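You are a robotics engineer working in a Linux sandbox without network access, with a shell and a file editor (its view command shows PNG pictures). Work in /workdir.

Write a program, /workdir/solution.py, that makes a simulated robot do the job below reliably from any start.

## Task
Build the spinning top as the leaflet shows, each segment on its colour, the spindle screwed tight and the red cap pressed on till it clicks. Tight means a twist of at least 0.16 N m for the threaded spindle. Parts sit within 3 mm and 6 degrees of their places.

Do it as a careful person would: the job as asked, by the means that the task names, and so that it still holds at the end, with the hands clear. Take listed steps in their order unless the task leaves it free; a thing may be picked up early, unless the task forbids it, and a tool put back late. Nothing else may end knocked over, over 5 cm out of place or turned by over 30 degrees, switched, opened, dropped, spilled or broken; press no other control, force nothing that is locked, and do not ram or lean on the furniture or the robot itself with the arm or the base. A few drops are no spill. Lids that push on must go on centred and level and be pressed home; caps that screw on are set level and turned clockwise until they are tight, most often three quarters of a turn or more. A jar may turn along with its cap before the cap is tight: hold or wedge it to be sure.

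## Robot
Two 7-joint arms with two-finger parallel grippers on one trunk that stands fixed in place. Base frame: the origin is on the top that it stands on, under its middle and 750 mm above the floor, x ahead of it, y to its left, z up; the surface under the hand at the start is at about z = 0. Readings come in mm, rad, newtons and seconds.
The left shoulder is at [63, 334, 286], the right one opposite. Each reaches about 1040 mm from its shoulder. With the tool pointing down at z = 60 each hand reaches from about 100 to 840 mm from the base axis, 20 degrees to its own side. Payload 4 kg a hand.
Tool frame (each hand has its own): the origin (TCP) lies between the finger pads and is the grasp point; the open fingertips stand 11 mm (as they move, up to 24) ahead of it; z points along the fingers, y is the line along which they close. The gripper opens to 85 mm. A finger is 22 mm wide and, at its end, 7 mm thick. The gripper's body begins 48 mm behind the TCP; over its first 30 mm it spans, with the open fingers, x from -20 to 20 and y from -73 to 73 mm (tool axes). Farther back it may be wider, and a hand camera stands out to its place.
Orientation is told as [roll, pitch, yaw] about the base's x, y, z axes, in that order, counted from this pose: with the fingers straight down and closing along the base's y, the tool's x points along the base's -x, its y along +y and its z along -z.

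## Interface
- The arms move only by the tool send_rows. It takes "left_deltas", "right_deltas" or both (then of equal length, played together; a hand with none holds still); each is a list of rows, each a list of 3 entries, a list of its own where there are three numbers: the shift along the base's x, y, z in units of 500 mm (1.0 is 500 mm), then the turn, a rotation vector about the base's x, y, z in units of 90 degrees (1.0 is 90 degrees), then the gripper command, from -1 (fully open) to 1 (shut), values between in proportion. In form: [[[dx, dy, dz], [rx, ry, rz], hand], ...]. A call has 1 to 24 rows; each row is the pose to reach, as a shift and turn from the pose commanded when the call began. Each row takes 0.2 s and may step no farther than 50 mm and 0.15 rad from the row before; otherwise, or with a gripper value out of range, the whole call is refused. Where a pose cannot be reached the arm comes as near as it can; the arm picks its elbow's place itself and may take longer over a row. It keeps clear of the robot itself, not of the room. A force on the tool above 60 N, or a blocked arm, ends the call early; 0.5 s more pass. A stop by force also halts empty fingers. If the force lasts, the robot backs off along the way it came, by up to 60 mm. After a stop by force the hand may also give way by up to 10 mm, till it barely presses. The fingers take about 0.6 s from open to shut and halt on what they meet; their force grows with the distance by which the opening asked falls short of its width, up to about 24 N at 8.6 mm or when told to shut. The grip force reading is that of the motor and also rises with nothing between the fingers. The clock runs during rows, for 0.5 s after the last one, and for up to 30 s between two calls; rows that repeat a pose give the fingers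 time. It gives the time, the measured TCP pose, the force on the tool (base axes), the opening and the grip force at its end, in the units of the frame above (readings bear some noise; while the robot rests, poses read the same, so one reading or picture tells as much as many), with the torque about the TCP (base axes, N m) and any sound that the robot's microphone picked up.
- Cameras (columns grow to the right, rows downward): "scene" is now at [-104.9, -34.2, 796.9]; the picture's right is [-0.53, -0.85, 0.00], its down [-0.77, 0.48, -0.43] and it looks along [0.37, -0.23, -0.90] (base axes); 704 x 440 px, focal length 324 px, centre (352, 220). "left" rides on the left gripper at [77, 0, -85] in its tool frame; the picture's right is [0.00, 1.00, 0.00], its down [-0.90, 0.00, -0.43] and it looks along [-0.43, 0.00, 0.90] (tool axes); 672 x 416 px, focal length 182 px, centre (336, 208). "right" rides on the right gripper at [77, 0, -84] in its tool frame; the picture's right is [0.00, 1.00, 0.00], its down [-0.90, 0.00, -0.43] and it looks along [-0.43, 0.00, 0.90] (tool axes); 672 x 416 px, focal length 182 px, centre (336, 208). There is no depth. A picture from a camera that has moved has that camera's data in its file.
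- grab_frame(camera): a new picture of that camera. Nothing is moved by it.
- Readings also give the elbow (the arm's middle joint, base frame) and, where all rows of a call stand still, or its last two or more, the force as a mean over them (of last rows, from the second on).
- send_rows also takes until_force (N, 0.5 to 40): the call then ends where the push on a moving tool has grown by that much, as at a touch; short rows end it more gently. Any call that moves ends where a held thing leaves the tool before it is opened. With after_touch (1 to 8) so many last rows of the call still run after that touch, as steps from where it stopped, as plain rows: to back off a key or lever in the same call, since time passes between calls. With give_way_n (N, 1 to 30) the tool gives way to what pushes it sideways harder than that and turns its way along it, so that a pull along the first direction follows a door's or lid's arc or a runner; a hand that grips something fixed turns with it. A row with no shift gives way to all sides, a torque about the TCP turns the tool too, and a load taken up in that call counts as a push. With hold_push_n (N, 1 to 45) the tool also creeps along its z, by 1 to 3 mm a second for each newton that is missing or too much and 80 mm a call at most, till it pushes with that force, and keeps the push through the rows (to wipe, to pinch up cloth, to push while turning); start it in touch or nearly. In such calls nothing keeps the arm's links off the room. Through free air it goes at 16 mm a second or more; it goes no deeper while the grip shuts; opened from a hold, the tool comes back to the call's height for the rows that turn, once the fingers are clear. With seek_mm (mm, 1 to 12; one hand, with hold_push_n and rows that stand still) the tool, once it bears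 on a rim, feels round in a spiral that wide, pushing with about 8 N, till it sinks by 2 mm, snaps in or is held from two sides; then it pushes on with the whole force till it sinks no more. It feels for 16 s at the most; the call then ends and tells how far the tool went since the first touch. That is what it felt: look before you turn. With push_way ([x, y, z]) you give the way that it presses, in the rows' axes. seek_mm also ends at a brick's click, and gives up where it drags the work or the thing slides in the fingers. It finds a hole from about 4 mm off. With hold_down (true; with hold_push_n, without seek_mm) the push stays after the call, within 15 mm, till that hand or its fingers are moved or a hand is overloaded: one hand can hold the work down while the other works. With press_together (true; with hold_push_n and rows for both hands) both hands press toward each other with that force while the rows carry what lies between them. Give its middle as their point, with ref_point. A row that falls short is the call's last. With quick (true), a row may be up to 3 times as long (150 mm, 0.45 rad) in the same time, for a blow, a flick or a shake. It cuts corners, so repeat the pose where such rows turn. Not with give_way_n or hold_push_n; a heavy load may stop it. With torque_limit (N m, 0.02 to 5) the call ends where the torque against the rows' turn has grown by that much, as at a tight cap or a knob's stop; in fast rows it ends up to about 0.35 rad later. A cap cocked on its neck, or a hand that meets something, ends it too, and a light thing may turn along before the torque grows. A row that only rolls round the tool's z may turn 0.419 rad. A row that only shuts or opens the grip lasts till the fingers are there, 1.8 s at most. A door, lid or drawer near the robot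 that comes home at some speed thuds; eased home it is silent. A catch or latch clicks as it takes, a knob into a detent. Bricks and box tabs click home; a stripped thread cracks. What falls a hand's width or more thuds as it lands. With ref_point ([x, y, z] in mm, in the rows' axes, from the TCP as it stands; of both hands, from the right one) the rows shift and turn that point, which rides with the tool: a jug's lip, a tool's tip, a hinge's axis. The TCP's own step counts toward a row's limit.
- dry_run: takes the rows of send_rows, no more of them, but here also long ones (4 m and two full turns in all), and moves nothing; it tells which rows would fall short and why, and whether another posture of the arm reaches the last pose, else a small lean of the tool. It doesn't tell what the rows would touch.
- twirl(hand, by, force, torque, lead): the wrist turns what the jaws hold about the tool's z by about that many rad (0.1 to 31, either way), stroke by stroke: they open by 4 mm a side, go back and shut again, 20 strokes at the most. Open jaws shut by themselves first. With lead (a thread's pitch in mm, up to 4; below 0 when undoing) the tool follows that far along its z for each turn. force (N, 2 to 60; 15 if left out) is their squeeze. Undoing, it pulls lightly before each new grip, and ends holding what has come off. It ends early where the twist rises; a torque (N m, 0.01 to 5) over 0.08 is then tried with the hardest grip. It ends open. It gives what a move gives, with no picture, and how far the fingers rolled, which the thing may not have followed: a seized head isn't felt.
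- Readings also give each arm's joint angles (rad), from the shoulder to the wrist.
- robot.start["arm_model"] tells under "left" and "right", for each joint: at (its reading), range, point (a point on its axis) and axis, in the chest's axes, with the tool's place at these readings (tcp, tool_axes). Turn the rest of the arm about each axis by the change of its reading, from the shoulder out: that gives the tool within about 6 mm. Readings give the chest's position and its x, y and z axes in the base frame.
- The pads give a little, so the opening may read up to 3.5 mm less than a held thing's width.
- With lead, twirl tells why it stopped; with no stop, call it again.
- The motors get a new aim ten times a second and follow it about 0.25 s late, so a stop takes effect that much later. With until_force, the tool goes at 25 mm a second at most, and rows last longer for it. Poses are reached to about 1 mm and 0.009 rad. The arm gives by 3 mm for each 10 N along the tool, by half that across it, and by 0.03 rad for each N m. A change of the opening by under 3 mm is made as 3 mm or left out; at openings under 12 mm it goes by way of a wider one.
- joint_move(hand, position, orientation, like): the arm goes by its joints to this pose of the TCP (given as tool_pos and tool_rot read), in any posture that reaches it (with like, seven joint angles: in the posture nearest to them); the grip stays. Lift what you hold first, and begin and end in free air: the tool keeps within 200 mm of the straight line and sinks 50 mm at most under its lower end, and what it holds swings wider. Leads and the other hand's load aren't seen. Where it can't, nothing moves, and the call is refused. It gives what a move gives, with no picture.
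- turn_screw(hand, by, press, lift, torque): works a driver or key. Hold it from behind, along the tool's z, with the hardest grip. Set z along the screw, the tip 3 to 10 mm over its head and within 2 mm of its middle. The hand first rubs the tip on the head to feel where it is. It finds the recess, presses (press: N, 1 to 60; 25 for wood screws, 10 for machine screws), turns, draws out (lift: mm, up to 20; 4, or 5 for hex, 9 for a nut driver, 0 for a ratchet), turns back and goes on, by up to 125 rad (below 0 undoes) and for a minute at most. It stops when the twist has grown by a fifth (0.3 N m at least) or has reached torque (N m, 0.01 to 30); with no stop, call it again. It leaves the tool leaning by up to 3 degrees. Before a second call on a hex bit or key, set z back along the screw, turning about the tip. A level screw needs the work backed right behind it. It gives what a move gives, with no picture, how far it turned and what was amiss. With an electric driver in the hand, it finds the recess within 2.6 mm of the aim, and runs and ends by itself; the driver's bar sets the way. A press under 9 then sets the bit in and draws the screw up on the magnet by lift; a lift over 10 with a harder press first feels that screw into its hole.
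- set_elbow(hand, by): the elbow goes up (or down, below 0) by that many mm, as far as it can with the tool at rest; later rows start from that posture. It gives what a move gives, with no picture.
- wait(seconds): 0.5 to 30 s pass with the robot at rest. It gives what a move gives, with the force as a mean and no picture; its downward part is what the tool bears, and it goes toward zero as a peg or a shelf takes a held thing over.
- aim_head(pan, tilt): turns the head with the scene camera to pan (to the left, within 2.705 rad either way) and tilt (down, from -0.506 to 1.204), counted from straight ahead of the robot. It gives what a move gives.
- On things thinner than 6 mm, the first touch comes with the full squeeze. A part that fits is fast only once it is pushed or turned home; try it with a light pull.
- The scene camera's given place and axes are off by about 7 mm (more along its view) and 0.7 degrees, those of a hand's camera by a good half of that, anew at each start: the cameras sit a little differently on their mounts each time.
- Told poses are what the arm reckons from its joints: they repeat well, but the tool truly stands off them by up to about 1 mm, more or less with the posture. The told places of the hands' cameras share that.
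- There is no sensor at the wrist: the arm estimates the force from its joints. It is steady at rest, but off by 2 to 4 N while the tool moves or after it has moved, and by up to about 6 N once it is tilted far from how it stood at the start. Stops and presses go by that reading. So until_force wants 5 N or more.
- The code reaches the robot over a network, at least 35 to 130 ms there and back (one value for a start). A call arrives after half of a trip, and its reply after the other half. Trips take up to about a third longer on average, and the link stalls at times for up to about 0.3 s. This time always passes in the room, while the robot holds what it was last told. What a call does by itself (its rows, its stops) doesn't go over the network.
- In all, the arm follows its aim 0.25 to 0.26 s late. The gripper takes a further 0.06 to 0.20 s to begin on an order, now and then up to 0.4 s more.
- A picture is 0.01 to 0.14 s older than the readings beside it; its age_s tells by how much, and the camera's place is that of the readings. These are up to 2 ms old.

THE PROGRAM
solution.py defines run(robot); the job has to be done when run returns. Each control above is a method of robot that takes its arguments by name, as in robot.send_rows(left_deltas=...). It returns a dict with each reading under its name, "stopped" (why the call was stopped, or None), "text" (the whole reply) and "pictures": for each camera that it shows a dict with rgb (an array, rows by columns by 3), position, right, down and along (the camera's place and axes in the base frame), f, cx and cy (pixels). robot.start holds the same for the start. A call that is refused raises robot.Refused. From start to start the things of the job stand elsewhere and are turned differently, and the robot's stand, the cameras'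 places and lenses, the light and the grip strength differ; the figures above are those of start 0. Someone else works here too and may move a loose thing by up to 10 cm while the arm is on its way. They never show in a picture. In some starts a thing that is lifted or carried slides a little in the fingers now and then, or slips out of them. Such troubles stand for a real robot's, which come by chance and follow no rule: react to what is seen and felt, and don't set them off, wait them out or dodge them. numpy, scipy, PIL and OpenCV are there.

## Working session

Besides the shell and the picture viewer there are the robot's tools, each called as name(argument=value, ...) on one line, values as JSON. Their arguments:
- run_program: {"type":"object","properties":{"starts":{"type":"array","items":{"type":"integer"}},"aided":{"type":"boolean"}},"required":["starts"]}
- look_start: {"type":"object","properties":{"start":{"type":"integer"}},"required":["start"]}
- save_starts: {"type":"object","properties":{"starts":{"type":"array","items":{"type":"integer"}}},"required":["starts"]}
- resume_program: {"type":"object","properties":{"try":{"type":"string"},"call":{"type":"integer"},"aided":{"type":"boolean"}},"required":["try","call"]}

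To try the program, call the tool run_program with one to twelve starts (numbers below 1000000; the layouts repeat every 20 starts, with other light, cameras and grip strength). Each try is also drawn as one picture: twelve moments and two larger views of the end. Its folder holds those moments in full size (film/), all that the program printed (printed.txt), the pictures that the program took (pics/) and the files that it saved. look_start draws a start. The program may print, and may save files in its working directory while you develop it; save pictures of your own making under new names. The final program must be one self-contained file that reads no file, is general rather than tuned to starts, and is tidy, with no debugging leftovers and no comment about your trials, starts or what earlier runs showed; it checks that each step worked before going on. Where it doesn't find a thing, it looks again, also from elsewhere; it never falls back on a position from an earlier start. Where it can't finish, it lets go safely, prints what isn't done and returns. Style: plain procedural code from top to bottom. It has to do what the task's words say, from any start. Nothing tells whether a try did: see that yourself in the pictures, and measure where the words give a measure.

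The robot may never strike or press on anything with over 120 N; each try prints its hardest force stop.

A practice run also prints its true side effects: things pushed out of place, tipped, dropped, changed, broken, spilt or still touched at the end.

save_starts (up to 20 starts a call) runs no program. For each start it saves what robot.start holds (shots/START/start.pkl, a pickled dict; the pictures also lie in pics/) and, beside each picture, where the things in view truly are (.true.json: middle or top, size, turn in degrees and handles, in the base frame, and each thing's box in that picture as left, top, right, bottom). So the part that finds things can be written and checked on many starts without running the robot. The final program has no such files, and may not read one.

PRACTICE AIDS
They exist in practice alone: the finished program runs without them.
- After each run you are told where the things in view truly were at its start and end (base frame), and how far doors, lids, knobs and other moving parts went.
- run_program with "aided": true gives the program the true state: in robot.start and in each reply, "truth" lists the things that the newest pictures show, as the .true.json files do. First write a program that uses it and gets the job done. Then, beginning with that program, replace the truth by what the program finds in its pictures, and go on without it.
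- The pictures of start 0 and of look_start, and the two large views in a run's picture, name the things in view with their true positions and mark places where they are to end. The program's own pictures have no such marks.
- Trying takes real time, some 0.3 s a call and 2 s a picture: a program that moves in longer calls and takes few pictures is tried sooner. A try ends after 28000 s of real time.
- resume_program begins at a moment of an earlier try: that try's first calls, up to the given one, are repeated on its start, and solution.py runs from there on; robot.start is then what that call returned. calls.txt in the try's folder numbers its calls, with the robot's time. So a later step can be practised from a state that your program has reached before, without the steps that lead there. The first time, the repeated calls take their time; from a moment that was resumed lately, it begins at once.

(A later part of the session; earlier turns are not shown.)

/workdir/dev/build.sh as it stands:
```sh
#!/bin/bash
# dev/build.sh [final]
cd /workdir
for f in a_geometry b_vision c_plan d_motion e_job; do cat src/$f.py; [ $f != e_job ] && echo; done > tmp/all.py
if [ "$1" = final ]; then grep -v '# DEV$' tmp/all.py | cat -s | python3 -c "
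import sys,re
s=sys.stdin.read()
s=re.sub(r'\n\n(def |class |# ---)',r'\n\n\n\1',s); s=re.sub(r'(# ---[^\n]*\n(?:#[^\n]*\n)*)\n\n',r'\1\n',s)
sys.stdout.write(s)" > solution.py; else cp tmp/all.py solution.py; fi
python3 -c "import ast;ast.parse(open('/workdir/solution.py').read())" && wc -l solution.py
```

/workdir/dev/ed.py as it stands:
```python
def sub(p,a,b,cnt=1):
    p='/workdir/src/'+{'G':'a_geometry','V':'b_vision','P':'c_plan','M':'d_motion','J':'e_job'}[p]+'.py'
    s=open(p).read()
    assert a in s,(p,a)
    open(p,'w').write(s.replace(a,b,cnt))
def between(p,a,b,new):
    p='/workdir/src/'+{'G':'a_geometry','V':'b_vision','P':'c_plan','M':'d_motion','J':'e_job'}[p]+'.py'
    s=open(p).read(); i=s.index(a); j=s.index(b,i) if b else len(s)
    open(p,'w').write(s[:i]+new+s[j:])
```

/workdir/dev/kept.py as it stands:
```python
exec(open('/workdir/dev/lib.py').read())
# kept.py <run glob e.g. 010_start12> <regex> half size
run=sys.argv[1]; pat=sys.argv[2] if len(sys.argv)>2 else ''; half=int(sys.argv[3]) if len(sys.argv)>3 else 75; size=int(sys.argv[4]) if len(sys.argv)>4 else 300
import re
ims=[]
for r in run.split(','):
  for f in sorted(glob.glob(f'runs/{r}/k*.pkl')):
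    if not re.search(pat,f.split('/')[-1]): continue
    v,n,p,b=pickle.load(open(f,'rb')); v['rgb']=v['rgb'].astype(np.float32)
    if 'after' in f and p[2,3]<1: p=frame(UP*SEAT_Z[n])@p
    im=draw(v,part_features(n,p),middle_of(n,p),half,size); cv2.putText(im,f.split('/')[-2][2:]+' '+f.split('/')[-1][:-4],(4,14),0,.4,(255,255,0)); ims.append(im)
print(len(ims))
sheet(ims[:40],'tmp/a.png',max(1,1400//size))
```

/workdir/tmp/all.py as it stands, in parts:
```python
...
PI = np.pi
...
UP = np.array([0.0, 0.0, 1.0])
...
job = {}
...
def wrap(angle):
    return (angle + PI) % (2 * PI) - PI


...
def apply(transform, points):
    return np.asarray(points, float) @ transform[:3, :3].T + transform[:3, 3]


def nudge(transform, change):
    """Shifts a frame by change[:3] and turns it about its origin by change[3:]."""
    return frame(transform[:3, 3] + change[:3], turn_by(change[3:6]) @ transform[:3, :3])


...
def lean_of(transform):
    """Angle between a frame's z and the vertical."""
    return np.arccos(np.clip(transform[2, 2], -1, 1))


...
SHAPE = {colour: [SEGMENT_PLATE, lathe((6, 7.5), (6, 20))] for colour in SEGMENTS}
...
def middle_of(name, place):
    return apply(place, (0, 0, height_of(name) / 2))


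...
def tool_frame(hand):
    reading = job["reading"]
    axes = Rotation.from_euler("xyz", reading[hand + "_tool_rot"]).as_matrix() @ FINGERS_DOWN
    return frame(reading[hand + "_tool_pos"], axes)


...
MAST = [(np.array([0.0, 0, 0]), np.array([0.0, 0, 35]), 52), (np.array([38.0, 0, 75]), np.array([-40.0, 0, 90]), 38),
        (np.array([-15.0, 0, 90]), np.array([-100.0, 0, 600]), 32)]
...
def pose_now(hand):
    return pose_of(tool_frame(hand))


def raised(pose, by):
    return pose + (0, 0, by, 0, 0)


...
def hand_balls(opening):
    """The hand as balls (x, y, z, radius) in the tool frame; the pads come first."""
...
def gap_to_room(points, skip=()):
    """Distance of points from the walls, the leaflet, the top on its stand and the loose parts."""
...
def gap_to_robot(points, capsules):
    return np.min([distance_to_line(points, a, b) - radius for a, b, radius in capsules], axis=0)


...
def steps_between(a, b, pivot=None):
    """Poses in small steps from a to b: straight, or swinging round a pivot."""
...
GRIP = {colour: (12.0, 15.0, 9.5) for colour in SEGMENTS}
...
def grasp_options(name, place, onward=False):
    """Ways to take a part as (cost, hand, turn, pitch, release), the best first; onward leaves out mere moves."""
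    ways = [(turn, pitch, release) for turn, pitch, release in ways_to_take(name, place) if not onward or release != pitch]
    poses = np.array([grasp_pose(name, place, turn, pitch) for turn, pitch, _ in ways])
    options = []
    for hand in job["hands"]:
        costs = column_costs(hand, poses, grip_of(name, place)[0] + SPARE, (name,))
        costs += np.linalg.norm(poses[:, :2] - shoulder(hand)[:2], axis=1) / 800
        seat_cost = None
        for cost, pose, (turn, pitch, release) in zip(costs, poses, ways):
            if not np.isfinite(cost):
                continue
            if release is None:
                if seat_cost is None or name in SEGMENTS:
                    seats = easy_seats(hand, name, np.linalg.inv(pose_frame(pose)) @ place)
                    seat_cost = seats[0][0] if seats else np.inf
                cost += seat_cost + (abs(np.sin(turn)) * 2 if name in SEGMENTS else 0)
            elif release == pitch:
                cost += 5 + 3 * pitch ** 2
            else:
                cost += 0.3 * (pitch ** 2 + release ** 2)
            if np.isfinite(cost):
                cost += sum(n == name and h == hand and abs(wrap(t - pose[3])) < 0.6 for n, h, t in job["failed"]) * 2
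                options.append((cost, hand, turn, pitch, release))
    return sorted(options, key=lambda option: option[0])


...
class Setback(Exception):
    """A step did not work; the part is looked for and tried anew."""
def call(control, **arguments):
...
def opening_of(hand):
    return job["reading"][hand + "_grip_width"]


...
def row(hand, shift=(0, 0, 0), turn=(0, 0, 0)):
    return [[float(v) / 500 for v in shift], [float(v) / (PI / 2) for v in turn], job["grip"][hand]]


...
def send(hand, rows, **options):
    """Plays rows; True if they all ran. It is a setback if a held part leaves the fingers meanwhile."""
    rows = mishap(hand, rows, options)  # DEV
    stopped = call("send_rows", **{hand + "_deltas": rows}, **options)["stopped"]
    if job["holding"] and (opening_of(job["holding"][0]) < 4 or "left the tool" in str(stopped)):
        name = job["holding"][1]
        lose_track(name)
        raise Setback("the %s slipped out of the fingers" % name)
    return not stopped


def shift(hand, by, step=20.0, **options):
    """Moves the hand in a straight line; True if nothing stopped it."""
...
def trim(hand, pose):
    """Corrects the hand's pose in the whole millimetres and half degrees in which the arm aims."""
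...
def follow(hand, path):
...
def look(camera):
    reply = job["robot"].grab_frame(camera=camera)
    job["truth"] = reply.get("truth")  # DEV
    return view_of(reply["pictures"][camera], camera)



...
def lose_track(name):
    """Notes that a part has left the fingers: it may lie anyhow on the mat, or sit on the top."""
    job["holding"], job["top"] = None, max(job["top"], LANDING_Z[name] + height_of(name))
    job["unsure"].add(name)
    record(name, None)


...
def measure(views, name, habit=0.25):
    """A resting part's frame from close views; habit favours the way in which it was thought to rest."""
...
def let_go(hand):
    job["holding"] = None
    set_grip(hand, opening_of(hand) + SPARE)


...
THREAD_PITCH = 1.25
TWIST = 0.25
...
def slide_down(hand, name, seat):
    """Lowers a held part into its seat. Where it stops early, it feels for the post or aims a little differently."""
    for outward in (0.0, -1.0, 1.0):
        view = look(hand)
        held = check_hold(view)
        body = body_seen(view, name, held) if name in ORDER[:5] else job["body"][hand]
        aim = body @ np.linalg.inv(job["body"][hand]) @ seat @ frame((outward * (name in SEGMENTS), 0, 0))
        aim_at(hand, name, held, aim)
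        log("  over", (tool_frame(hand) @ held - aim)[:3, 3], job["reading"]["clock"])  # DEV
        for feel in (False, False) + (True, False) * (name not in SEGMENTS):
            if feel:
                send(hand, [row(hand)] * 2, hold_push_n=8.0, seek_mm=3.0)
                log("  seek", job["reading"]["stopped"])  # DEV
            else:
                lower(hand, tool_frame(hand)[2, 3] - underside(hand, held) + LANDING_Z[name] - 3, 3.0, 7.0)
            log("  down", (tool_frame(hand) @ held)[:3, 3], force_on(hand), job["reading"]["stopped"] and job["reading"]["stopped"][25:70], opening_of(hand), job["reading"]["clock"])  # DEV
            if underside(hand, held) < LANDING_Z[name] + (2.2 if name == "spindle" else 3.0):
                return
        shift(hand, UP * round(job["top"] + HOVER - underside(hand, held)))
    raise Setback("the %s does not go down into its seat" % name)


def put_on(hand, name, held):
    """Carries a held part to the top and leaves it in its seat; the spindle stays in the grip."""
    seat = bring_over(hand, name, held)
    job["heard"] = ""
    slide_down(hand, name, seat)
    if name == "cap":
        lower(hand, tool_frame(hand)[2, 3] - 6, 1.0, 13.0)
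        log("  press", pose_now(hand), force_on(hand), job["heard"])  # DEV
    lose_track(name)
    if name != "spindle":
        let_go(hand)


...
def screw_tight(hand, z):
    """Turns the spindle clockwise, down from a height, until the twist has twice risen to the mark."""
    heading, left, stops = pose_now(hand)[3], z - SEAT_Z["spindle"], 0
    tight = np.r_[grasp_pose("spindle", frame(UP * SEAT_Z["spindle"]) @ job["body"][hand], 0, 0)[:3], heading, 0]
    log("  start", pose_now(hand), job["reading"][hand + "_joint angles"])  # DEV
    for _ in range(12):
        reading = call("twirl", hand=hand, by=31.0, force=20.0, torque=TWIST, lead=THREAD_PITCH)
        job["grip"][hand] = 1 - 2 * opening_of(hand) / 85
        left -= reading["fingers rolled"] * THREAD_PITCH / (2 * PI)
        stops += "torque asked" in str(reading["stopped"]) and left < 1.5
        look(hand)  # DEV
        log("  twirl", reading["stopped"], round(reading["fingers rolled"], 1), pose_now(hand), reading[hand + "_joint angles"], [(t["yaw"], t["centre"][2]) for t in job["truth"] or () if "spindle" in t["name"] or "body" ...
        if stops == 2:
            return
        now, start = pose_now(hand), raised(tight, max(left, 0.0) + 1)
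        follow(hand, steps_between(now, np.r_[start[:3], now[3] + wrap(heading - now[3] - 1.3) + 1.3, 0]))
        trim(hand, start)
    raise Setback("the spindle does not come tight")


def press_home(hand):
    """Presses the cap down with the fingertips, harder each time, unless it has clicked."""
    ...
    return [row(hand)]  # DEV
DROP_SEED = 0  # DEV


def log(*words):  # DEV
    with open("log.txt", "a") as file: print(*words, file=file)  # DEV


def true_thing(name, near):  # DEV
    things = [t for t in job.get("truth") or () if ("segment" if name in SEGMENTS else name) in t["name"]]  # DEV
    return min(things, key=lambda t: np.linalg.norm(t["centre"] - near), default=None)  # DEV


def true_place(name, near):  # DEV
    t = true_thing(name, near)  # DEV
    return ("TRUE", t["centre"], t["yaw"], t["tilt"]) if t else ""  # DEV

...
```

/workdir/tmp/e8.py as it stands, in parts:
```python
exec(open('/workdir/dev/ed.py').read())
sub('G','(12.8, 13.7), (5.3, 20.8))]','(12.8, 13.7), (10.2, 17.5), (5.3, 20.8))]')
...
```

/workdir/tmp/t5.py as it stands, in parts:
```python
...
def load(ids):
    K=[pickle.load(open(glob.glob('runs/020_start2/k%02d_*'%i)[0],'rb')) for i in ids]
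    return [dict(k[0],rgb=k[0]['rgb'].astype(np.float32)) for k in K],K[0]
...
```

View /workdir/tmp/a.png

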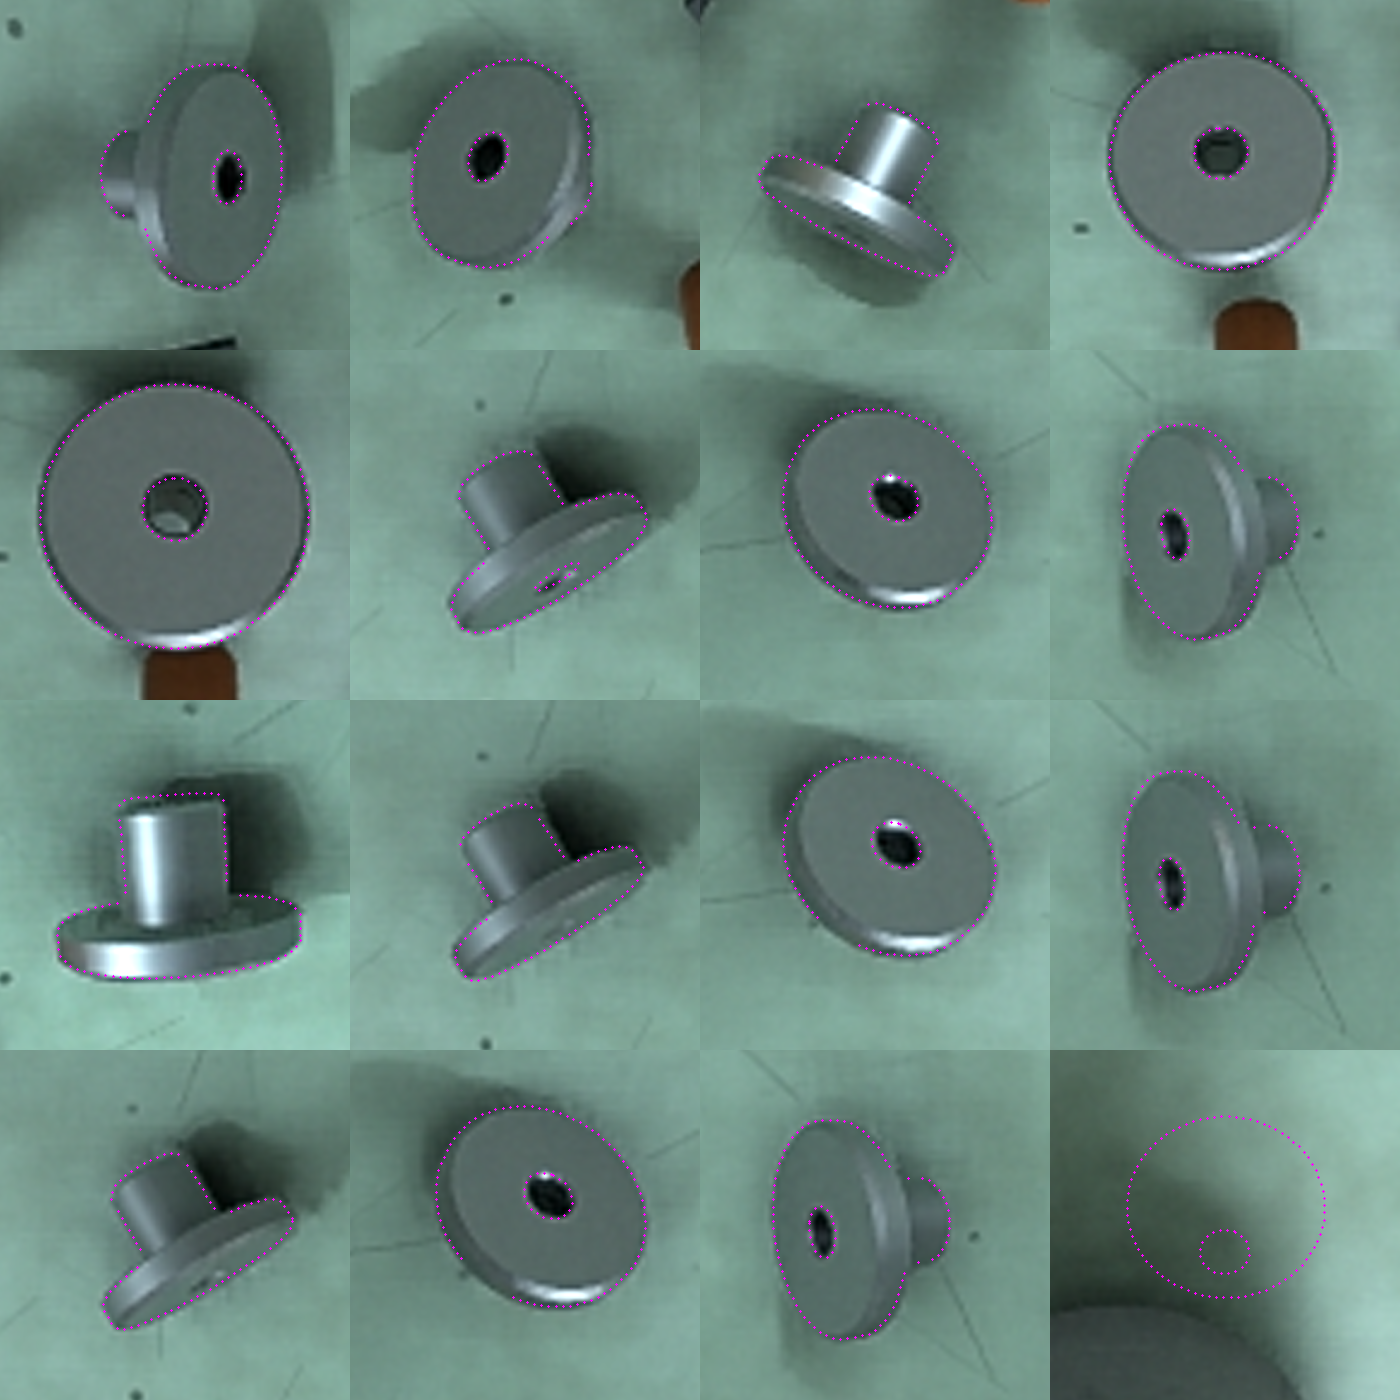

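```bash
cd /workdir && for r in runs/01[5-9]_* runs/020_*; do [ -f $r/log.txt ] && grep -B7 "^  start" $r/log.txt | grep "held \[" | cut -c1-40 | sed "s|^|$(basename $r) |"; done | awk '{print $3,$4}' | tr '\n' ';'; python3 - <<'E'
exec(open('/workdir/dev/ed.py').read())
sub('J','''LANDING_Z[name] + (2.2 if name == "spindle" else 3.0):''','''LANDING_Z[name] + (1.4 if name == "spindle" else 3.0):''')
sub('J','''    """Carries a held part to the top and leaves it in its seat; the spindle stays in the grip."""''','''    """Carries a held part to the top and leaves it in its seat; a well centred spindle stays in the grip."""''')
sub('J','''    lose_track(name)
    if name != "spindle":
        let_go(hand)''','''    centred = abs(job["holding"][2][0, 3]) < 1.0
    lose_track(name)
    if not (name == "spindle" and centred):
        let_go(hand)''')
between('J','''    for _ in range(12):
        reading = call("twirl"''','''    raise Setback("the spindle does not come tight")''','''    for _ in range(12):
        if job["grip"][hand] < 1:
            now, start = pose_now(hand), raised(tight, max(left, 0.0) + 1)
            follow(hand, steps_between(now, np.r_[start[:3], now[3] + wrap(heading - now[3] - 1.3) + 1.3, 0]))
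            trim(hand, start)
        reading = call("twirl", hand=hand, by=31.0, force=20.0, torque=TWIST, lead=THREAD_PITCH)
        job["grip"][hand] = 1 - 2 * opening_of(hand) / 85
        left -= reading["fingers rolled"] * THREAD_PITCH / (2 * PI)
        stops += "torque asked" in str(reading["stopped"]) and left < 1.5
        look(hand)  # DEV
        log("  twirl", reading["stopped"], round(reading["fingers rolled"], 1), pose_now(hand), reading[hand + "_joint angles"], [(t["yaw"], t["centre"][2]) for t in job["truth"] or () if "spindle" in t["name"] or "body" in t["name"]])  # DEV
        if opening_of(hand) < GRIP["spindle"][0] - 6:
            raise Setback("the spindle's nut is not between the fingers")
        if stops == 2:
            return
''')
sub('J','''        if release is None:
            put_on''','''        tip_over(hand, name, release)  # DEV
        if release is None:
            put_on''')
sub('J','''DROP_SEED = 0  # DEV
''','''DROP_SEED = 0  # DEV
TIP = ("ballast", "red", "yellow", "blue", "sleeve", "cap")  # DEV
def tip_over(hand, name, release):  # DEV
    if name not in TIP or release is not None or name in job.setdefault("tipped", set()): return  # DEV
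    dice = job.setdefault("dice", np.random.default_rng(int(abs(job["robot"].start["pictures"]["scene"]["position"][0]) * 100) + DROP_SEED))  # DEV
    job["tipped"].add(name); shift(hand, UP * 45)  # DEV
    for _ in range(20):  # DEV
        around = dice.uniform(0, 2 * PI); turn = np.array([np.cos(around), np.sin(around), 0]) * 1.1  # DEV
        rows = [row(hand, (0, 0, 0), turn * k / 10) for k in range(1, 11)]  # DEV
        end = nudge(tool_frame(hand), np.r_[0, 0, 0, turn]); balls = hand_balls(40); pts = apply(end, balls[:, :3])  # DEV
        if (np.minimum(np.minimum(gap_to_room(pts, (name,)), gap_to_robot(pts, MAST)), pts[:, 2]) - balls[:, 3]).min() > 15 and "short" not in job["robot"].dry_run(**{hand + "_deltas": rows})["text"]: break  # DEV
    else: return  # DEV
    call("send_rows", **{hand + "_deltas": rows}); call("send_rows", **{hand + "_deltas": [[[0, 0, 0], [0, 0, 0], -0.2]]}); log("  TIP", name, turn)  # DEV
    send(hand, [row(hand, (0, 0, 0), -turn * k / 10) for k in range(1, 11)])  # DEV
''')
E
dev/build.sh
cat > dev/t_all.py <<'E'
# t_all.py name runs... : rerun measure on kept single views / inspect triples and compare with the truth
exec(open('/workdir/dev/lib.py').read())
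def log(*a): pass
def keep(*a): pass
name=sys.argv[1]; n=0; errs=[]
for r in sys.argv[2:]:
    files=sorted(glob.glob(r+'/k*_%s_measure.pkl'%name)); groups=[[f] for f in files]
    ins=sorted(glob.glob(r+'/k*_%s_inspect.pkl'%name)); groups+=[ins[i:i+3] for i in range(0,len(ins),3)]
    for g in groups:
        K=[pickle.load(open(f,'rb')) for f in g]
        if not isinstance(K[0][3],dict) or not K[0][3].get('truth'): continue
        views=[dict(k[0],rgb=k[0]['rgb'].astype(np.float32)) for k in K]
        job.update(K[0][3]); job.update(things={name:K[0][2]},unsure={name} if len(g)>1 else set(),sightings=[],mistakes=[],loose=[name],reading={'clock':0})
        t=true_thing(name,middle_of(name,K[0][2]))
        if t is None or np.linalg.norm(t['centre']-middle_of(name,K[0][2]))>40: continue
        n+=1
        try: p=measure(views,name,0.25 if len(g)==1 else 0)
        except Setback as e: print(g[0],'FAIL',t['centre'],t['tilt']); continue
        P=np.vstack(SHAPE[name]); mid=apply(p,(P.min(0)+P.max(0))/2); e=np.linalg.norm(mid-t['centre']); errs.append(e)
        if e>3 or abs(np.degrees(lean_of(p))-t['tilt'])>10: print(g[0],mid,np.degrees(lean_of(p)).round(),t['centre'],t['tilt'])
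print(name,n,np.mean(errs).round(2))
E
python3 dev/t_all.py ballast runs/01[6-9]_* runs/020_*;  python3 dev/t_all.py cap runs/01[6-9]_* runs/020_*; python3 dev/t_all.py lid runs/01[8-9]_* runs/020_*
```

```text
[ 0.57;[-0.12 1.17;[ 0.85;[-0.41 -0.48;[-0.66 -0.33;[-0.48 -0.68;[ 0.49;[ 0.1;[-0.15 -0.59;[-1.61 0.33;[-0.84 -1.11;[ 0.29;[-2.23 -0.14;[-0.08 -0.61;1826 solution.py
ballast 97 1.13
runs/016_start0/k53_cap_measure.pkl [ 177.81 -139.36   11.59] 146.0 [176.0, -139.0, 11.0] 180
runs/016_start4/k66_cap_measure.pkl [418.86 -41.2   10.4 ] 0.0 [418.0, -40.0, 13.0] 90
runs/016_start4/k67_cap_measure.pkl [418.84 -41.42  10.4 ] 0.0 [418.0, -40.0, 13.0] 90
runs/018_start14/k48_cap_measure.pkl [ 480.82 -177.01   10.4 ] 0.0 [476.0, -171.0, 13.0] 90
runs/018_start14/k50_cap_measure.pkl [ 480.09 -177.11   10.4 ] 0.0 [476.0, -171.0, 13.0] 90
runs/018_start14/k52_cap_measure.pkl [ 480.38 -177.1    10.4 ] 0.0 [476.0, -171.0, 13.0] 90
runs/018_start14/k55_cap_measure.pkl [ 480.33 -177.19   10.4 ] 0.0 [476.0, -171.0, 13.0] 90
runs/018_start14/k57_cap_measure.pkl [ 480.23 -177.02   10.4 ] 0.0 [476.0, -171.0, 13.0] 90
runs/018_start14/k59_cap_measure.pkl [ 480.32 -176.86   10.4 ] 0.0 [476.0, -171.0, 13.0] 90
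runs/018_start14/k61_cap_measure.pkl [ 479.49 -178.58   10.4 ] 0.0 [476.0, -171.0, 13.0] 90
runs/018_start14/k63_cap_measure.pkl [ 479.11 -178.51   10.4 ] 0.0 [476.0, -171.0, 13.0] 90
runs/018_start14/k65_cap_measure.pkl [ 479.7  -178.27   10.4 ] 0.0 [476.0, -171.0, 13.0] 90
runs/018_start14/k67_cap_measure.pkl [ 480.13 -176.73   10.4 ] 0.0 [476.0, -171.0, 13.0] 90
runs/018_start14/k69_cap_measure.pkl [ 480.14 -176.91   10.4 ] 0.0 [476.0, -171.0, 13.0] 90
runs/018_start14/k71_cap_measure.pkl [ 480.45 -177.04   10.4 ] 0.0 [476.0, -171.0, 13.0] 90
cap 96 2.19
lid 36 1.28
```

run_program(starts=[0,3,7], aided=true)

```text
start 0: the program ran to its end; ended at 1788 s after 1120 calls; force stops 0; side effects: none; picture: runs/021_start0/film.png
truly, at the start (base frame, mm): ballast weight middle [348.0, -49.0, 13.0], turned 8.0 degrees; colour segment middle [109.0, 35.0, 10.0], turned 129.0 degrees; colour segment middle [283.0, 63.0, 10.0], turned 38.0 degrees; colour segment middle [93.0, -158.0, 10.0], turned 132.0 degrees; dome lid middle [347.0, -358.0, 18.0], turned 121.0 degrees; grip sleeve middle [179.0, -634.0, 19.0], turned -9.0 degrees; threaded spindle middle [487.0, -425.0, 10.0], turned -148.0 degrees; end cap middle [239.0, -639.0, 11.0], turned 13.0 degrees; leaflet middle [550.0, -91.0, 133.0], turned -88.0 degrees; spinning top body middle [293.0, -190.0, 62.0], turned -90.0 degrees
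truly, at the end (base frame, mm): ballast weight middle [292.0, -190.0, 68.0], turned 116.0 degrees; colour segment middle [292.0, -220.0, 74.0], turned -90.0 degrees; colour segment middle [319.0, -175.0, 74.0], turned 30.0 degrees; colour segment middle [267.0, -175.0, 74.0], turned 150.0 degrees; dome lid middle [293.0, -190.0, 86.0], turned -90.0 degrees; grip sleeve middle [293.0, -190.0, 139.0], turned -9.0 degrees; threaded spindle middle [293.0, -190.0, 137.0], turned -76.0 degrees; end cap middle [293.0, -190.0, 172.0], turned 64.0 degrees
Setback: the ballast slipped out of the fingers
Setback: the ballast is not where it was seen
Setback: the red slipped out of the fingers
Setback: the yellow slipped out of the fingers
Setback: the blue slipped out of the fingers
Setback: the sleeve slipped out of the fingers
Setback: the cap is not where it was seen
Setback: the cap slipped out of the fingers
The top is built.

start 3: the program ran to its end; ended at 1535 s after 898 calls; force stops 0; side effects: none; picture: runs/021_start3/film.png
truly, at the start (base frame, mm): ballast weight middle [324.0, 330.0, 13.0], turned -86.0 degrees; colour segment middle [137.0, 471.0, 10.0], turned 44.0 degrees; colour segment middle [187.0, 141.0, 10.0], turned 20.0 degrees; colour segment middle [315.0, 244.0, 10.0], turned -23.0 degrees; dome lid middle [306.0, -64.0, 18.0], turned -68.0 degrees; grip sleeve middle [237.0, -177.0, 19.0], turned -92.0 degrees; threaded spindle middle [180.0, -20.0, 10.0], turned -165.0 degrees; end cap middle [171.0, -276.0, 11.0], turned 59.0 degrees; spinning top body middle [293.0, 110.0, 62.0], turned -90.0 degrees; leaflet middle [574.0, 147.0, 133.0], turned -86.0 degrees
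truly, at the end (base frame, mm): ballast weight middle [293.0, 109.0, 68.0], turned 81.0 degrees; colour segment middle [291.0, 80.0, 74.0], turned -91.0 degrees; colour segment middle [319.0, 124.0, 74.0], turned 28.0 degrees; colour segment middle [267.0, 125.0, 75.0], turned 148.0 degrees; dome lid middle [293.0, 110.0, 86.0], turned -152.0 degrees; grip sleeve middle [293.0, 109.0, 139.0], turned 55.0 degrees; threaded spindle middle [293.0, 110.0, 137.0], turned 50.0 degrees; end cap middle [293.0, 110.0, 172.0], turned -7.0 degrees; wafer cone middle [387.0, -632.0, 49.0], turned -90.0 degrees; wafer rim middle [277.0, -615.0, 9.0], turned -98.0 degrees; wafer cone middle [387.0, -700.0, 49.0], turned -90.0 degrees; wooden cone stand middle [387.0, -700.0, 33.0], turned -90.0 degrees; wafer cone middle [387.0, -768.0, 49.0], turned -90.0 degrees
Setback: the ballast slipped out of the fingers
Setback: the left arm fell short
Setback: the red slipped out of the fingers
Setback: the yellow slipped out of the fingers
Setback: the blue slipped out of the fingers
Setback: the sleeve slipped out of the fingers
Setback: the cap slipped out of the fingers
The top is built.

start 7: the program ran to its end; ended at 1848 s after 1025 calls; force stops 0; side effects: none; picture: runs/021_start7/film.png
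truly, at the start (base frame, mm): ballast weight middle [273.0, 209.0, 13.0], turned -172.0 degrees; colour segment middle [173.0, 201.0, 10.0], turned -148.0 degrees; colour segment middle [275.0, 311.0, 10.0], turned 57.0 degrees; colour segment middle [225.0, 419.0, 10.0], turned 60.0 degrees; dome lid middle [129.0, -113.0, 18.0], turned 115.0 degrees; grip sleeve middle [257.0, -250.0, 19.0], turned 111.0 degrees; threaded spindle middle [346.0, -83.0, 10.0], turned -22.0 degrees; end cap middle [148.0, -309.0, 11.0], turned 69.0 degrees; leaflet middle [516.0, 62.0, 133.0], turned -89.0 degrees; spinning top body middle [243.0, 60.0, 62.0], turned -90.0 degrees
truly, at the end (base frame, mm): ballast weight middle [243.0, 59.0, 68.0], turned 46.0 degrees; colour segment middle [243.0, 30.0, 74.0], turned -90.0 degrees; colour segment middle [269.0, 74.0, 74.0], turned 31.0 degrees; colour segment middle [217.0, 75.0, 74.0], turned 150.0 degrees; dome lid middle [243.0, 60.0, 86.0], turned -90.0 degrees; grip sleeve middle [243.0, 59.0, 139.0], turned -74.0 degrees; threaded spindle middle [243.0, 60.0, 137.0], turned 84.0 degrees; end cap middle [243.0, 60.0, 172.0], turned -29.0 degrees; wafer cone middle [337.0, -682.0, 49.0], turned -90.0 degrees; wafer cone middle [337.0, -750.0, 49.0], turned -90.0 degrees; wafer rim middle [227.0, -665.0, 9.0], turned -98.0 degrees; wooden cone stand middle [337.0, -750.0, 33.0], turned -90.0 degrees; wafer cone middle [337.0, -818.0, 49.0], turned -90.0 degrees
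Setback: the ballast slipped out of the fingers
Setback: the red slipped out of the fingers
Setback: the yellow slipped out of the fingers
Setback: the blue slipped out of the fingers
Setback: the sleeve slipped out of the fingers
Setback: the cap slipped out of the fingers
The top is built.
```

```bash
cd /workdir && for s in 0 3 7; do echo == $s; grep -E "rests|^plan|SETBACK|measure .* 3 |gripped|no travel|dry" runs/021_start$s/log.txt | cut -c1-190 | grep -v "slipped" | sed 's/, (\[.*\], -\?[0-9]*, [0-9]*, [0-9.]*)\]/]/' ; done | awk '!/gripped/ || 1' | head -230
```

```text
== 0
plan ballast left 15 0 fit [347.7, -48.63, 34.4, 0.16, 0.0]
  gripped 19.2 23.3 [-1.   1.1  0.7]
  rests [('t weight', [411.0, -58.0, 15.0], -160.0, 124)]
  measure ballast 3 [] 185.4 ('TRUE', [411.0, -58.0, 15.0], -160.0, 124)
SETBACK the ballast is not where it was seen 185.4
  rests [('t weight', [411.0, -58.0, 15.0], -160.0, 124)]
  no travel left [351.3  306.2  380.2   -3.24   0.  ] [151.27 651.97 270.     4.44   0.  ] [  59.45 -304.43]
  no travel left [351.3  306.2  380.1   -3.24   0.  ] [ 20.48   6.75 270.     1.44   0.  ] [ 59.45 -27.92]
  no travel right [ 270.7  -536.6   380.4    -3.91    0.  ] [ 20.48  -6.75 270.     4.84   0.  ] [216.87 -27.97]
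  no travel left [351.3  306.2  380.1   -3.24   0.  ] [335.36 520.33 270.     3.74   0.  ] [  59.45 -150.19]
  no travel left [351.3  306.1  380.1   -3.24   0.  ] [-74.33 634.07 270.     5.14   0.  ] [  59.44 -283.97]
  measure ballast 3 [([400.32, -57.51, 21.16], -10, 123, 0.59)] 299.0 ('TRUE', [411.0, -58.0, 15.0], -160.0, 124)
plan ballast right 0 0 0 [402.79, -57.95, 29.14, -0.18, 0.0]
plan ballast left 180 15 15 [399.39, -57.44, 31.23, 3.03, 0.26]
  gripped 43.5 23.6 [-1.  -0.1 -0.1]
  measure ballast 3 [([390.25, -42.69, 21.16], -237, 123, 0.5)] 380.6 ('TRUE', [383.0, -33.0, 15.0], -134.0, 124)
plan ballast right 180 -30 70 [385.01, -34.65, 31.67, 5.29, -0.53]
  gripped 44.0 23.9 [ 1.1 -2.7  0.8]
  measure ballast 3 [([462.54, 202.3, 0.0], 0, 0, 0.91)] 460.5 ('TRUE', [463.0, 203.0, 13.0], 57.0, 0)
plan ballast left 75 0 fit [462.54, 202.3, 34.4, 1.05, 0.0]
  gripped 19.2 23.6 [-1.4  0.6  0.8]
plan red right 75 -10 -10 [112.07, 33.12, 35.54, -2.77, -0.17]
  gripped 11.9 23.8 [ 0.  -1.   1.5]
plan red left 180 0 fit [226.13, -34.71, 34.0, -0.27, 0.0]
  gripped 11.9 23.9 [-1.1 -1.1  0. ]
  rests [(' segment', [207.0, -73.0, 10.0], -130.0, 0), (' segment', [283.0, 63.0, 10.0], 38.0, 0), (' segment', [93.0, -158.0, 10.0], 132.0, 0)]
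  measure red 3 [([209.76, -69.53, 0.0], -130, 0, 0.99)] 618.0 ('TRUE', [207.0, -73.0, 10.0], -130.0, 0)
plan red left 180 0 fit [209.76, -69.53, 34.0, 0.87, 0.0]
  gripped 11.9 23.5 [-1.5  0.6 -0.3]
plan yellow left 0 0 fit [277.51, 61.59, 34.0, 0.6, 0.0]
  gripped 11.9 23.7 [-1.3  0.6 -0.8]
  rests [(' segment', [293.0, -220.0, 74.0], -90.0, 0), (' segment', [291.0, 82.0, 10.0], 0.0, 0), (' segment', [93.0, -158.0, 10.0], 132.0, 0)]
  measure yellow 3 [([286.93, 80.78, 0.0], 0, 0, 1.0)] 741.1 ('TRUE', [291.0, 82.0, 10.0], 0.0, 0)
plan yellow left 0 0 fit [286.93, 80.78, 34.0, -0.01, 0.0]
  gripped 11.9 23.8 [-2.1  0.  -0.6]
plan blue left 0 0 fit [93.58, -161.5, 34.0, -3.98, 0.0]
  gripped 11.9 24.2 [-0.8  1.8 -1.4]
  rests [(' segment', [293.0, -220.0, 74.0], -90.0, 0), (' segment', [319.0, -175.0, 74.0], 30.0, 0), (' segment', [71.0, -150.0, 10.0], 151.0, 0)]
  measure blue 3 [([74.82, -151.96, 0.0], -210, 0, 0.99)] 879.3 ('TRUE', [71.0, -150.0, 10.0], 151.0, 0)
plan blue left 180 0 fit [74.82, -151.96, 34.0, -0.52, 0.0]
  gripped 11.9 23.9 [-3.8  0.9 -1.7]
plan lid right 60 0 fit [348.89, -359.66, 47.11, 1.1, 0.0]
  gripped 25.1 24.3 [ 0.5 -0.5  0.6]
plan spindle left 0 60 -40 [470.69, -422.15, 23.77, 2.85, 1.05]
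  gripped 9.7 23.6 [-2.9  1.   0.4]
plan spindle left 0 0 fit [259.68, -34.89, 27.52, -3.14, 0.0]
  gripped 26.5 24.0 [-1.7  1.4 -1.3]
plan sleeve right 0 -20 70 [162.66, -654.36, 29.05, 0.75, -0.35]
plan sleeve right 120 0 fit [180.35, -635.22, 38.25, 2.84, 0.0]
  gripped 21.6 24.1 [-1.5 -0.9  1.2]
  rests [('p sleeve', [170.0, -631.0, 11.0], 75.0, 90)]
  measure sleeve 3 [([151.81, -627.49, 11.0], -15, 90, 0.89)] 1332.1 ('TRUE', [170.0, -631.0, 11.0], 75.0, 90)
plan sleeve right 0 -20 70 [163.79, -630.81, 29.05, -0.27, -0.35]
  gripped 21.6 24.1 [ 0.  -2.3  0.3]
  measure sleeve 3 [([400.23, -630.43, 0.0], -3, 0, 0.88)] 1392.8 ('TRUE', [400.0, -629.0, 19.0], -165.0, 180)
plan sleeve right 0 0 fit [400.23, -630.43, 38.25, 0.96, 0.0]
  gripped 21.9 23.9 [-0.6 -0.7  0.5]
plan cap right 165 0 fit [126.97, 38.21, 27.02, 2.88, 0.0]
SETBACK the cap is not where it was seen 1454.6
  rests [('end cap', [239.0, -639.0, 11.0], 13.0, 0)]
  measure cap 3 [([239.98, -640.41, 0.0], -3, 0, 0.77)] 1527.5 ('TRUE', [239.0, -639.0, 11.0], 13.0, 0)
plan cap right 0 0 fit [239.98, -640.41, 27.02, -0.05, 0.0]
  gripped 25.7 24.1 [-0.4 -1.5 -0.3]
  rests [('end cap', [227.0, -640.0, 11.0], -153.0, 180)]
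  measure cap 3 [([227.48, -641.75, 20.8], 0, 180, 1.24)] 1622.8 ('TRUE', [227.0, -640.0, 11.0], -153.0, 180)
plan cap right 45 -25 65 [222.17, -647.06, 28.92, 0.79, -0.44]
  gripped 25.9 24.3 [-1.2 -1.   1.5]
  measure cap 3 [([441.11, -622.97, 12.8], -135, 90, 0.67)] 1687.4 ('TRUE', [433.0, -629.0, 13.0], 135.0, 90)
plan cap right 180 -25 65 [430.13, -633.93, 28.92, 0.78, -0.44]
  gripped 25.7 24.1 [-0.4  0.   1. ]
  measure cap 3 [([435.27, -629.34, 0.0], -135, 0, 0.85)] 1748.3 ('TRUE', [435.0, -628.0, 11.0], 79.0, 0)
plan cap right 0 0 fit [435.27, -629.34, 27.02, -2.35, 0.0]
  gripped 25.7 23.5 [-0.5 -0.8  0.3]
  rests []
== 3
plan ballast left 90 0 fit [321.54, 329.23, 34.4, 1.57, 0.0]
  gripped 19.1 25.0 [ 0.1 -1.7 -1.8]
  rests [('t weight', [269.0, 267.0, 15.0], -62.0, 124)]
  measure ballast 3 [([258.24, 264.62, 21.16], 5, 123, 0.63)] 184.3 ('TRUE', [269.0, 267.0, 15.0], -62.0, 124)
plan ballast left 180 -30 70 [267.8, 265.54, 31.67, 3.24, -0.53]
  gripped 43.7 24.1 [ 0.8  2.6 -1.7]
SETBACK the left arm fell short 232.9
  rests [('t weight', [427.0, -179.0, 13.0], -94.0, 0)]
  measure ballast 3 [([426.3, -180.64, 0.0], 0, 0, 0.89)] 272.0 ('TRUE', [427.0, -179.0, 13.0], -94.0, 0)
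plan ballast right 60 0 fit [426.3, -180.64, 34.4, 1.1, 0.0]
  gripped 19.1 25.0 [ 0.2  0.3 -0.1]
plan red left 210 -30 -30 [133.75, 472.03, 36.22, 4.37, -0.52]
  gripped 12.0 25.5 [-0.1  2.7 -1.5]
plan red left 180 0 fit [225.11, 594.83, 34.0, 2.88, 0.0]
  gripped 12.0 24.9 [-1.1  0.3 -1.4]
  rests [(' segment', [230.0, 619.0, 10.0], -22.0, 0), (' segment', [187.0, 141.0, 10.0], 20.0, 0), (' segment', [315.0, 210.0, 10.0], -40.0, 0)]
  measure red 3 [([225.78, 621.05, 0.0], -22, 0, 1.0)] 439.1 ('TRUE', [230.0, 619.0, 10.0], -22.0, 0)
plan red left 0 0 fit [225.78, 621.05, 34.0, -0.38, 0.0]
  gripped 12.0 24.3 [-1.  -0.8 -2.3]
plan yellow right 0 0 fit [183.25, 137.8, 34.0, 0.35, 0.0]
  gripped 12.0 24.6 [0.2 1.1 0.6]
  rests [(' segment', [292.0, 80.0, 74.0], -90.0, 0), (' segment', [184.0, 129.0, 10.0], -45.0, 0), (' segment', [315.0, 210.0, 10.0], -40.0, 0)]
  measure yellow 3 [([180.3, 131.04, 0.0], -45, 0, 1.0)] 594.4 ('TRUE', [184.0, 129.0, 10.0], -45.0, 0)
plan yellow right 0 0 fit [180.3, 131.04, 34.0, -0.79, 0.0]
  gripped 12.0 24.8 [-0.3  1.3  0.8]
plan blue right 163 0 fit [310.56, 212.34, 34.0, 2.11, 0.0]
  gripped 12.0 25.0 [ 0.  -0.2  1. ]
  rests [(' segment', [292.0, 80.0, 74.0], -90.0, 0), (' segment', [318.0, 125.0, 74.0], 30.0, 0), (' segment', [326.0, 195.0, 10.0], -55.0, 0)]
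  measure blue 3 [([323.61, 199.29, 0.0], -55, 0, 0.9)] 731.3 ('TRUE', [326.0, 195.0, 10.0], -55.0, 0)
plan blue right -17 0 fit [323.61, 199.29, 34.0, -1.26, 0.0]
  gripped 12.0 24.8 [0.  0.8 0.2]
plan lid right 0 0 fit [308.62, -64.02, 47.11, -0.13, 0.0]
  gripped 25.3 24.9 [0.  1.1 1.1]
plan spindle left 0 0 0 [183.48, -22.29, 26.49, 2.55, 0.0]
  gripped 9.9 24.7 [ 0.  -0.6 -1.6]
plan spindle right 180 -30 70 [236.22, -69.98, 28.71, 3.14, -0.52]
  gripped 9.9 24.7 [-0.3  0.3  1.9]
plan spindle right 0 0 fit [434.98, -175.28, 27.52, -1.57, 0.0]
  gripped 26.9 24.7 [0.7 0.7 0.8]
plan sleeve left 0 0 fit [244.51, -178.13, 38.25, 0.0, 0.0]
  gripped 22.1 24.7 [-1.4  0.7  0.1]
  rests [('p sleeve', [305.0, -186.0, 11.0], 90.0, 90)]
  measure sleeve 3 [([324.1, -185.21, 11.0], -180, 90, 0.93)] 1274.5 ('TRUE', [305.0, -186.0, 11.0], 90.0, 90)
plan sleeve right 0 -30 60 [315.49, -185.19, 29.0, 3.14, -0.52]
  gripped 22.1 24.9 [-0.2 -0.7  1.3]
  measure sleeve 3 [([505.47, -175.61, 0.0], 3, 0, 0.94)] 1347.4 ('TRUE', [506.0, -175.0, 19.0], -109.0, 180)
plan sleeve right 0 0 fit [505.47, -175.61, 38.25, 1.33, 0.0]
  gripped 22.1 24.6 [0.8 0.4 0.5]
plan cap left 165 0 fit [178.93, -277.25, 27.02, 2.78, 0.0]
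  gripped 25.5 25.2 [-2.1  0.3 -2.5]
  rests [('end cap', [172.0, -295.0, 11.0], 66.0, 0)]
  measure cap 3 [([172.0, -294.98, 0.0], 0, 0, 0.91)] 1491.2 ('TRUE', [172.0, -295.0, 11.0], 66.0, 0)
plan cap left 210 0 fit [172.0, -294.98, 27.02, 3.62, 0.0]
  gripped 25.5 24.8 [-0.7 -0.5 -2. ]
  rests []
== 7
plan ballast right 15 0 fit [271.67, 209.17, 34.4, 0.21, 0.0]
  gripped 19.3 24.9 [ 0.6 -1.   2.1]
  rests [('t weight', [396.0, 252.0, 13.0], 172.0, 0)]
  measure ballast 3 [([395.97, 252.18, 0.0], 0, 0, 0.88)] 241.3 ('TRUE', [396.0, 252.0, 13.0], 172.0, 0)
plan ballast right 0 0 fit [395.97, 252.18, 34.4, 0.1, 0.0]
  gripped 18.8 25.2 [ 0.1 -0.9  2.1]
plan red right 0 0 fit [175.51, 203.09, 34.0, -2.58, 0.0]
  gripped 12.0 24.4 [-1.1 -1.8  1.1]
  rests [(' segment', [204.0, 208.0, 10.0], 151.0, 0), (' segment', [275.0, 311.0, 10.0], 57.0, 0), (' segment', [225.0, 419.0, 10.0], 60.0, 0)]
  measure red 3 [([207.31, 205.06, 0.0], -209, 0, 1.0)] 423.3 ('TRUE', [204.0, 208.0, 10.0], 151.0, 0)
plan red right 0 0 fit [207.31, 205.06, 34.0, -3.65, 0.0]
  gripped 12.0 25.3 [ 0.6 -1.8  2.5]
plan yellow right 0 0 fit [271.34, 308.41, 34.0, -2.08, 0.0]
plan yellow right 180 0 fit [272.02, 306.3, 34.0, 4.14, 0.0]
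  gripped 12.0 25.0 [ 1.5 -2.1  3.6]
  rests [(' segment', [242.0, 30.0, 74.0], -90.0, 0), (' segment', [225.0, 278.0, 9.0], -109.0, 141), (' segment', [225.0, 419.0, 10.0], 60.0, 0)]
  measure yellow 3 [([219.33, 277.46, 19.21], 59, 139, 0.85)] 593.3 ('TRUE', [225.0, 278.0, 9.0], -109.0, 141)
plan yellow left 143 -35 65 [229.28, 278.75, 27.25, 3.11, -0.62]
  gripped 40.0 25.1 [-0.9  0.2  1.5]
  measure yellow 3 [([413.9, -241.8, 0.0], -63, 0, 1.0)] 679.6 ('TRUE', [417.0, -245.0, 10.0], -63.0, 0)
plan yellow right 180 0 fit [413.9, -241.8, 34.0, 2.04, 0.0]
  gripped 12.0 24.7 [-0.2 -0.9  3.7]
plan blue left 150 -30 -30 [221.49, 416.89, 36.22, 3.62, -0.52]
  gripped 12.0 25.0 [-1.7  0.   1.8]
plan blue left 0 0 fit [365.14, 420.11, 34.0, 0.78, 0.0]
  gripped 12.0 24.6 [-0.7  0.4  0.3]
  rests [(' segment', [242.0, 30.0, 74.0], -90.0, 0), (' segment', [268.0, 75.0, 74.0], 30.0, 0), (' segment', [371.0, 396.0, 10.0], -29.0, 0)]
  measure blue 3 [([368.51, 398.51, 0.0], -30, 0, 0.76)] 847.7 ('TRUE', [371.0, 396.0, 10.0], -29.0, 0)
plan blue left 0 0 fit [368.51, 398.51, 34.0, -0.53, 0.0]
  gripped 12.0 24.8 [0.2 0.9 0.6]
plan lid left 0 0 fit [131.11, -114.4, 47.11, -0.07, 0.0]
  gripped 25.2 24.8 [-0.3  0.   0.6]
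plan spindle right 0 0 0 [346.28, -81.95, 26.49, -0.38, 0.0]
  gripped 10.1 24.4 [ 0.2 -1.6  2.2]
plan spindle right 180 -30 70 [444.9, -250.65, 28.71, 2.62, -0.52]
  gripped 10.1 24.9 [ 0.5 -1.   2.3]
plan spindle right 0 0 fit [294.24, 211.08, 27.52, 0.0, 0.0]
  gripped 26.9 25.4 [ 0.1 -0.9  2. ]
plan sleeve left 0 0 fit [262.03, -249.41, 38.25, -0.1, 0.0]
  gripped 22.1 24.8 [-1.4  0.   1.6]
  rests [('p sleeve', [243.0, -267.0, 11.0], -120.0, 90)]
  measure sleeve 3 [([258.67, -276.65, 11.0], -210, 90, 0.65)] 1392.1 ('TRUE', [243.0, -267.0, 11.0], -120.0, 90)
plan sleeve right 0 -35 55 [252.96, -273.29, 28.67, 2.61, -0.61]
  gripped 21.6 25.2 [-0.2 -3.4  3.1]
  measure sleeve 3 [([259.56, 245.41, 0.0], -3, 0, 0.92)] 1474.6 ('TRUE', [260.0, 246.0, 19.0], 76.0, 180)
plan sleeve right 0 0 fit [259.56, 245.41, 38.25, 0.53, 0.0]
  gripped 22.1 24.4 [-0.2 -0.5  2.6]
plan cap left 195 -20 -20 [154.57, -309.34, 29.34, 3.4, -0.35]
  gripped 25.5 25.0 [-1.6 -0.1 -0.3]
plan cap left 75 0 fit [225.35, -210.53, 27.02, -0.52, 0.0]
  gripped 25.5 24.5 [0.5 0.5 0.1]
  rests [('end cap', [219.0, -208.0, 12.0], -130.0, 146)]
  measure cap 3 [([218.69, -202.1, 20.21], -88, 146, 1.16)] 1669.9 ('TRUE', [219.0, -208.0, 12.0], -130.0, 146)
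plan cap left 180 -16 40 [219.0, -210.89, 28.62, 1.61, -0.28]
  gripped 25.5 24.9 [-0.3  1.   0.9]
  measure cap 3 [([234.71, -176.05, 12.8], -181, 90, 0.66)] 1733.3 ('TRUE', [225.0, -175.0, 13.0], 90.0, 90)
plan cap left 0 45 -45 [212.25, -175.66, 27.26, 3.12, 0.79]
  gripped 25.5 25.0 [ 0.3 -0.5  1.2]
  measure cap 3 [([227.02, -172.62, 0.0], 0, 0, 0.75)] 1796.3 ('TRUE', [227.0, -172.0, 11.0], 32.0, 0)
plan cap left 0 0 fit [227.02, -172.62, 27.02, -3.14, 0.0]
  gripped 25.5 24.9 [-0.5  2.1 -0.1]
  rests []
```

```bash
cd /workdir && grep -n "search \['ballast\|search \['cap" runs/021_start0/log.txt | cut -c1-260; ls runs/021_start0/*ballast* | xargs -n1 basename | tr '\n' ' '; python3 dev/kept.py 021_start0 'k(0[4-9]|1[0-9]|2[0-3])_ballast_(insp|meas)' 60 280; sed -n 1,40p runs/021_start3/log.txt | grep -A6 "^plan ballast left 180" | cut -c1-250
```

```text
5:search ['ballast'] {'lid': [349.0, -360.0], 'blue': [94.0, -162.0], 'red': [111.0, 33.0], 'ballast': [348.0, -49.0], 'yellow': [278.0, 62.0], 'spindle': [524.0, -438.0], 'sleeve': [154.0, -663.0], 'cap': [237.0, -647.0]}
16:search ['ballast'] {'lid': [349.0, -360.0], 'blue': [94.0, -161.0], 'ballast': [417.0, -57.0], 'red': [111.0, 32.0], 'spindle': [524.0, -438.0], 'yellow': [278.0, 61.0], 'sleeve': [154.0, -663.0], 'cap': [237.0, -647.0]}
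27:search ['ballast'] {'lid': [349.0, -360.0], 'blue': [93.0, -162.0], 'red': [111.0, 33.0], 'yellow': [277.0, 61.0], 'spindle': [524.0, -438.0], 'sleeve': [179.0, -635.0], 'cap': [239.0, -640.0], 'ballast': [405.0, -81.0]}
227:search ['cap'] {'cap': [127.0, 38.0]}
235:search ['cap'] {'cap': [237.0, -647.0]}
248:search ['cap'] {'cap': [223.0, -651.0]}
k01_ballast_measure.pkl k02_ballast_measure.pkl k03_ballast_grip.pkl k04_ballast_after.pkl k05_ballast_after.pkl k06_ballast_after.pkl k07_ballast_inspect.pkl k08_ballast_inspect.pkl k09_ballast_inspect.pkl k10_ballast_after.pkl k11_ballast_after.pkl k12_ballast_after.pkl k13_ballast_inspect.pkl k14_ballast_inspect.pkl k15_ballast_inspect.pkl k16_ballast_measure.pkl k17_ballast_measure.pkl k18_ballast_measure.pkl k19_ballast_measure.pkl k20_ballast_grip.pkl k21_ballast_hold.pkl k22_ballast_inspect.pkl k23_ballast_inspect.pkl k24_ballast_inspect.pkl k25_ballast_measure.pkl k26_ballast_measure.pkl k27_ballast_grip.pkl k28_ballast_hold.pkl k29_ballast_inspect.pkl k30_ballast_inspect.pkl k31_ballast_inspect.pkl k32_ballast_measure.pkl k33_ballast_measure.pkl k34_ballast_grip.pkl k35_ballast_hold.pkl k36_ballast_after.pkl 12
plan ballast left 180 -30 70 [267.8, 265.54, 31.67, 3.24, -0.53]
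  measure ballast 1 [([258.38, 266.97, 21.16], 5, 123, 0.87)] 207.1 ('TRUE', [269.0, 267.0, 15.0], -62.0, 124)
  closer [-0.13  0.46] 0.76 ('TRUE', [269.0, 267.0, 15.0], -62.0, 124)
  gripped 43.7 24.1 [ 0.8  2.6 -1.7]
  held [-2.56  0.09 13.44] 0.76 ('TRUE', [-0.6, 1.1, -0.7], 123, 112.6)
  aside [ 420.39 -183.24   20.2     3.67    1.22]
  hold 43.7 0.43 0.83 [-1.5 -0.1  0.6] [-0.  0. -0.] 225.6 ('TRUE', [-0.5, -0.0, -1.2], 23, -124.9) SLID
```

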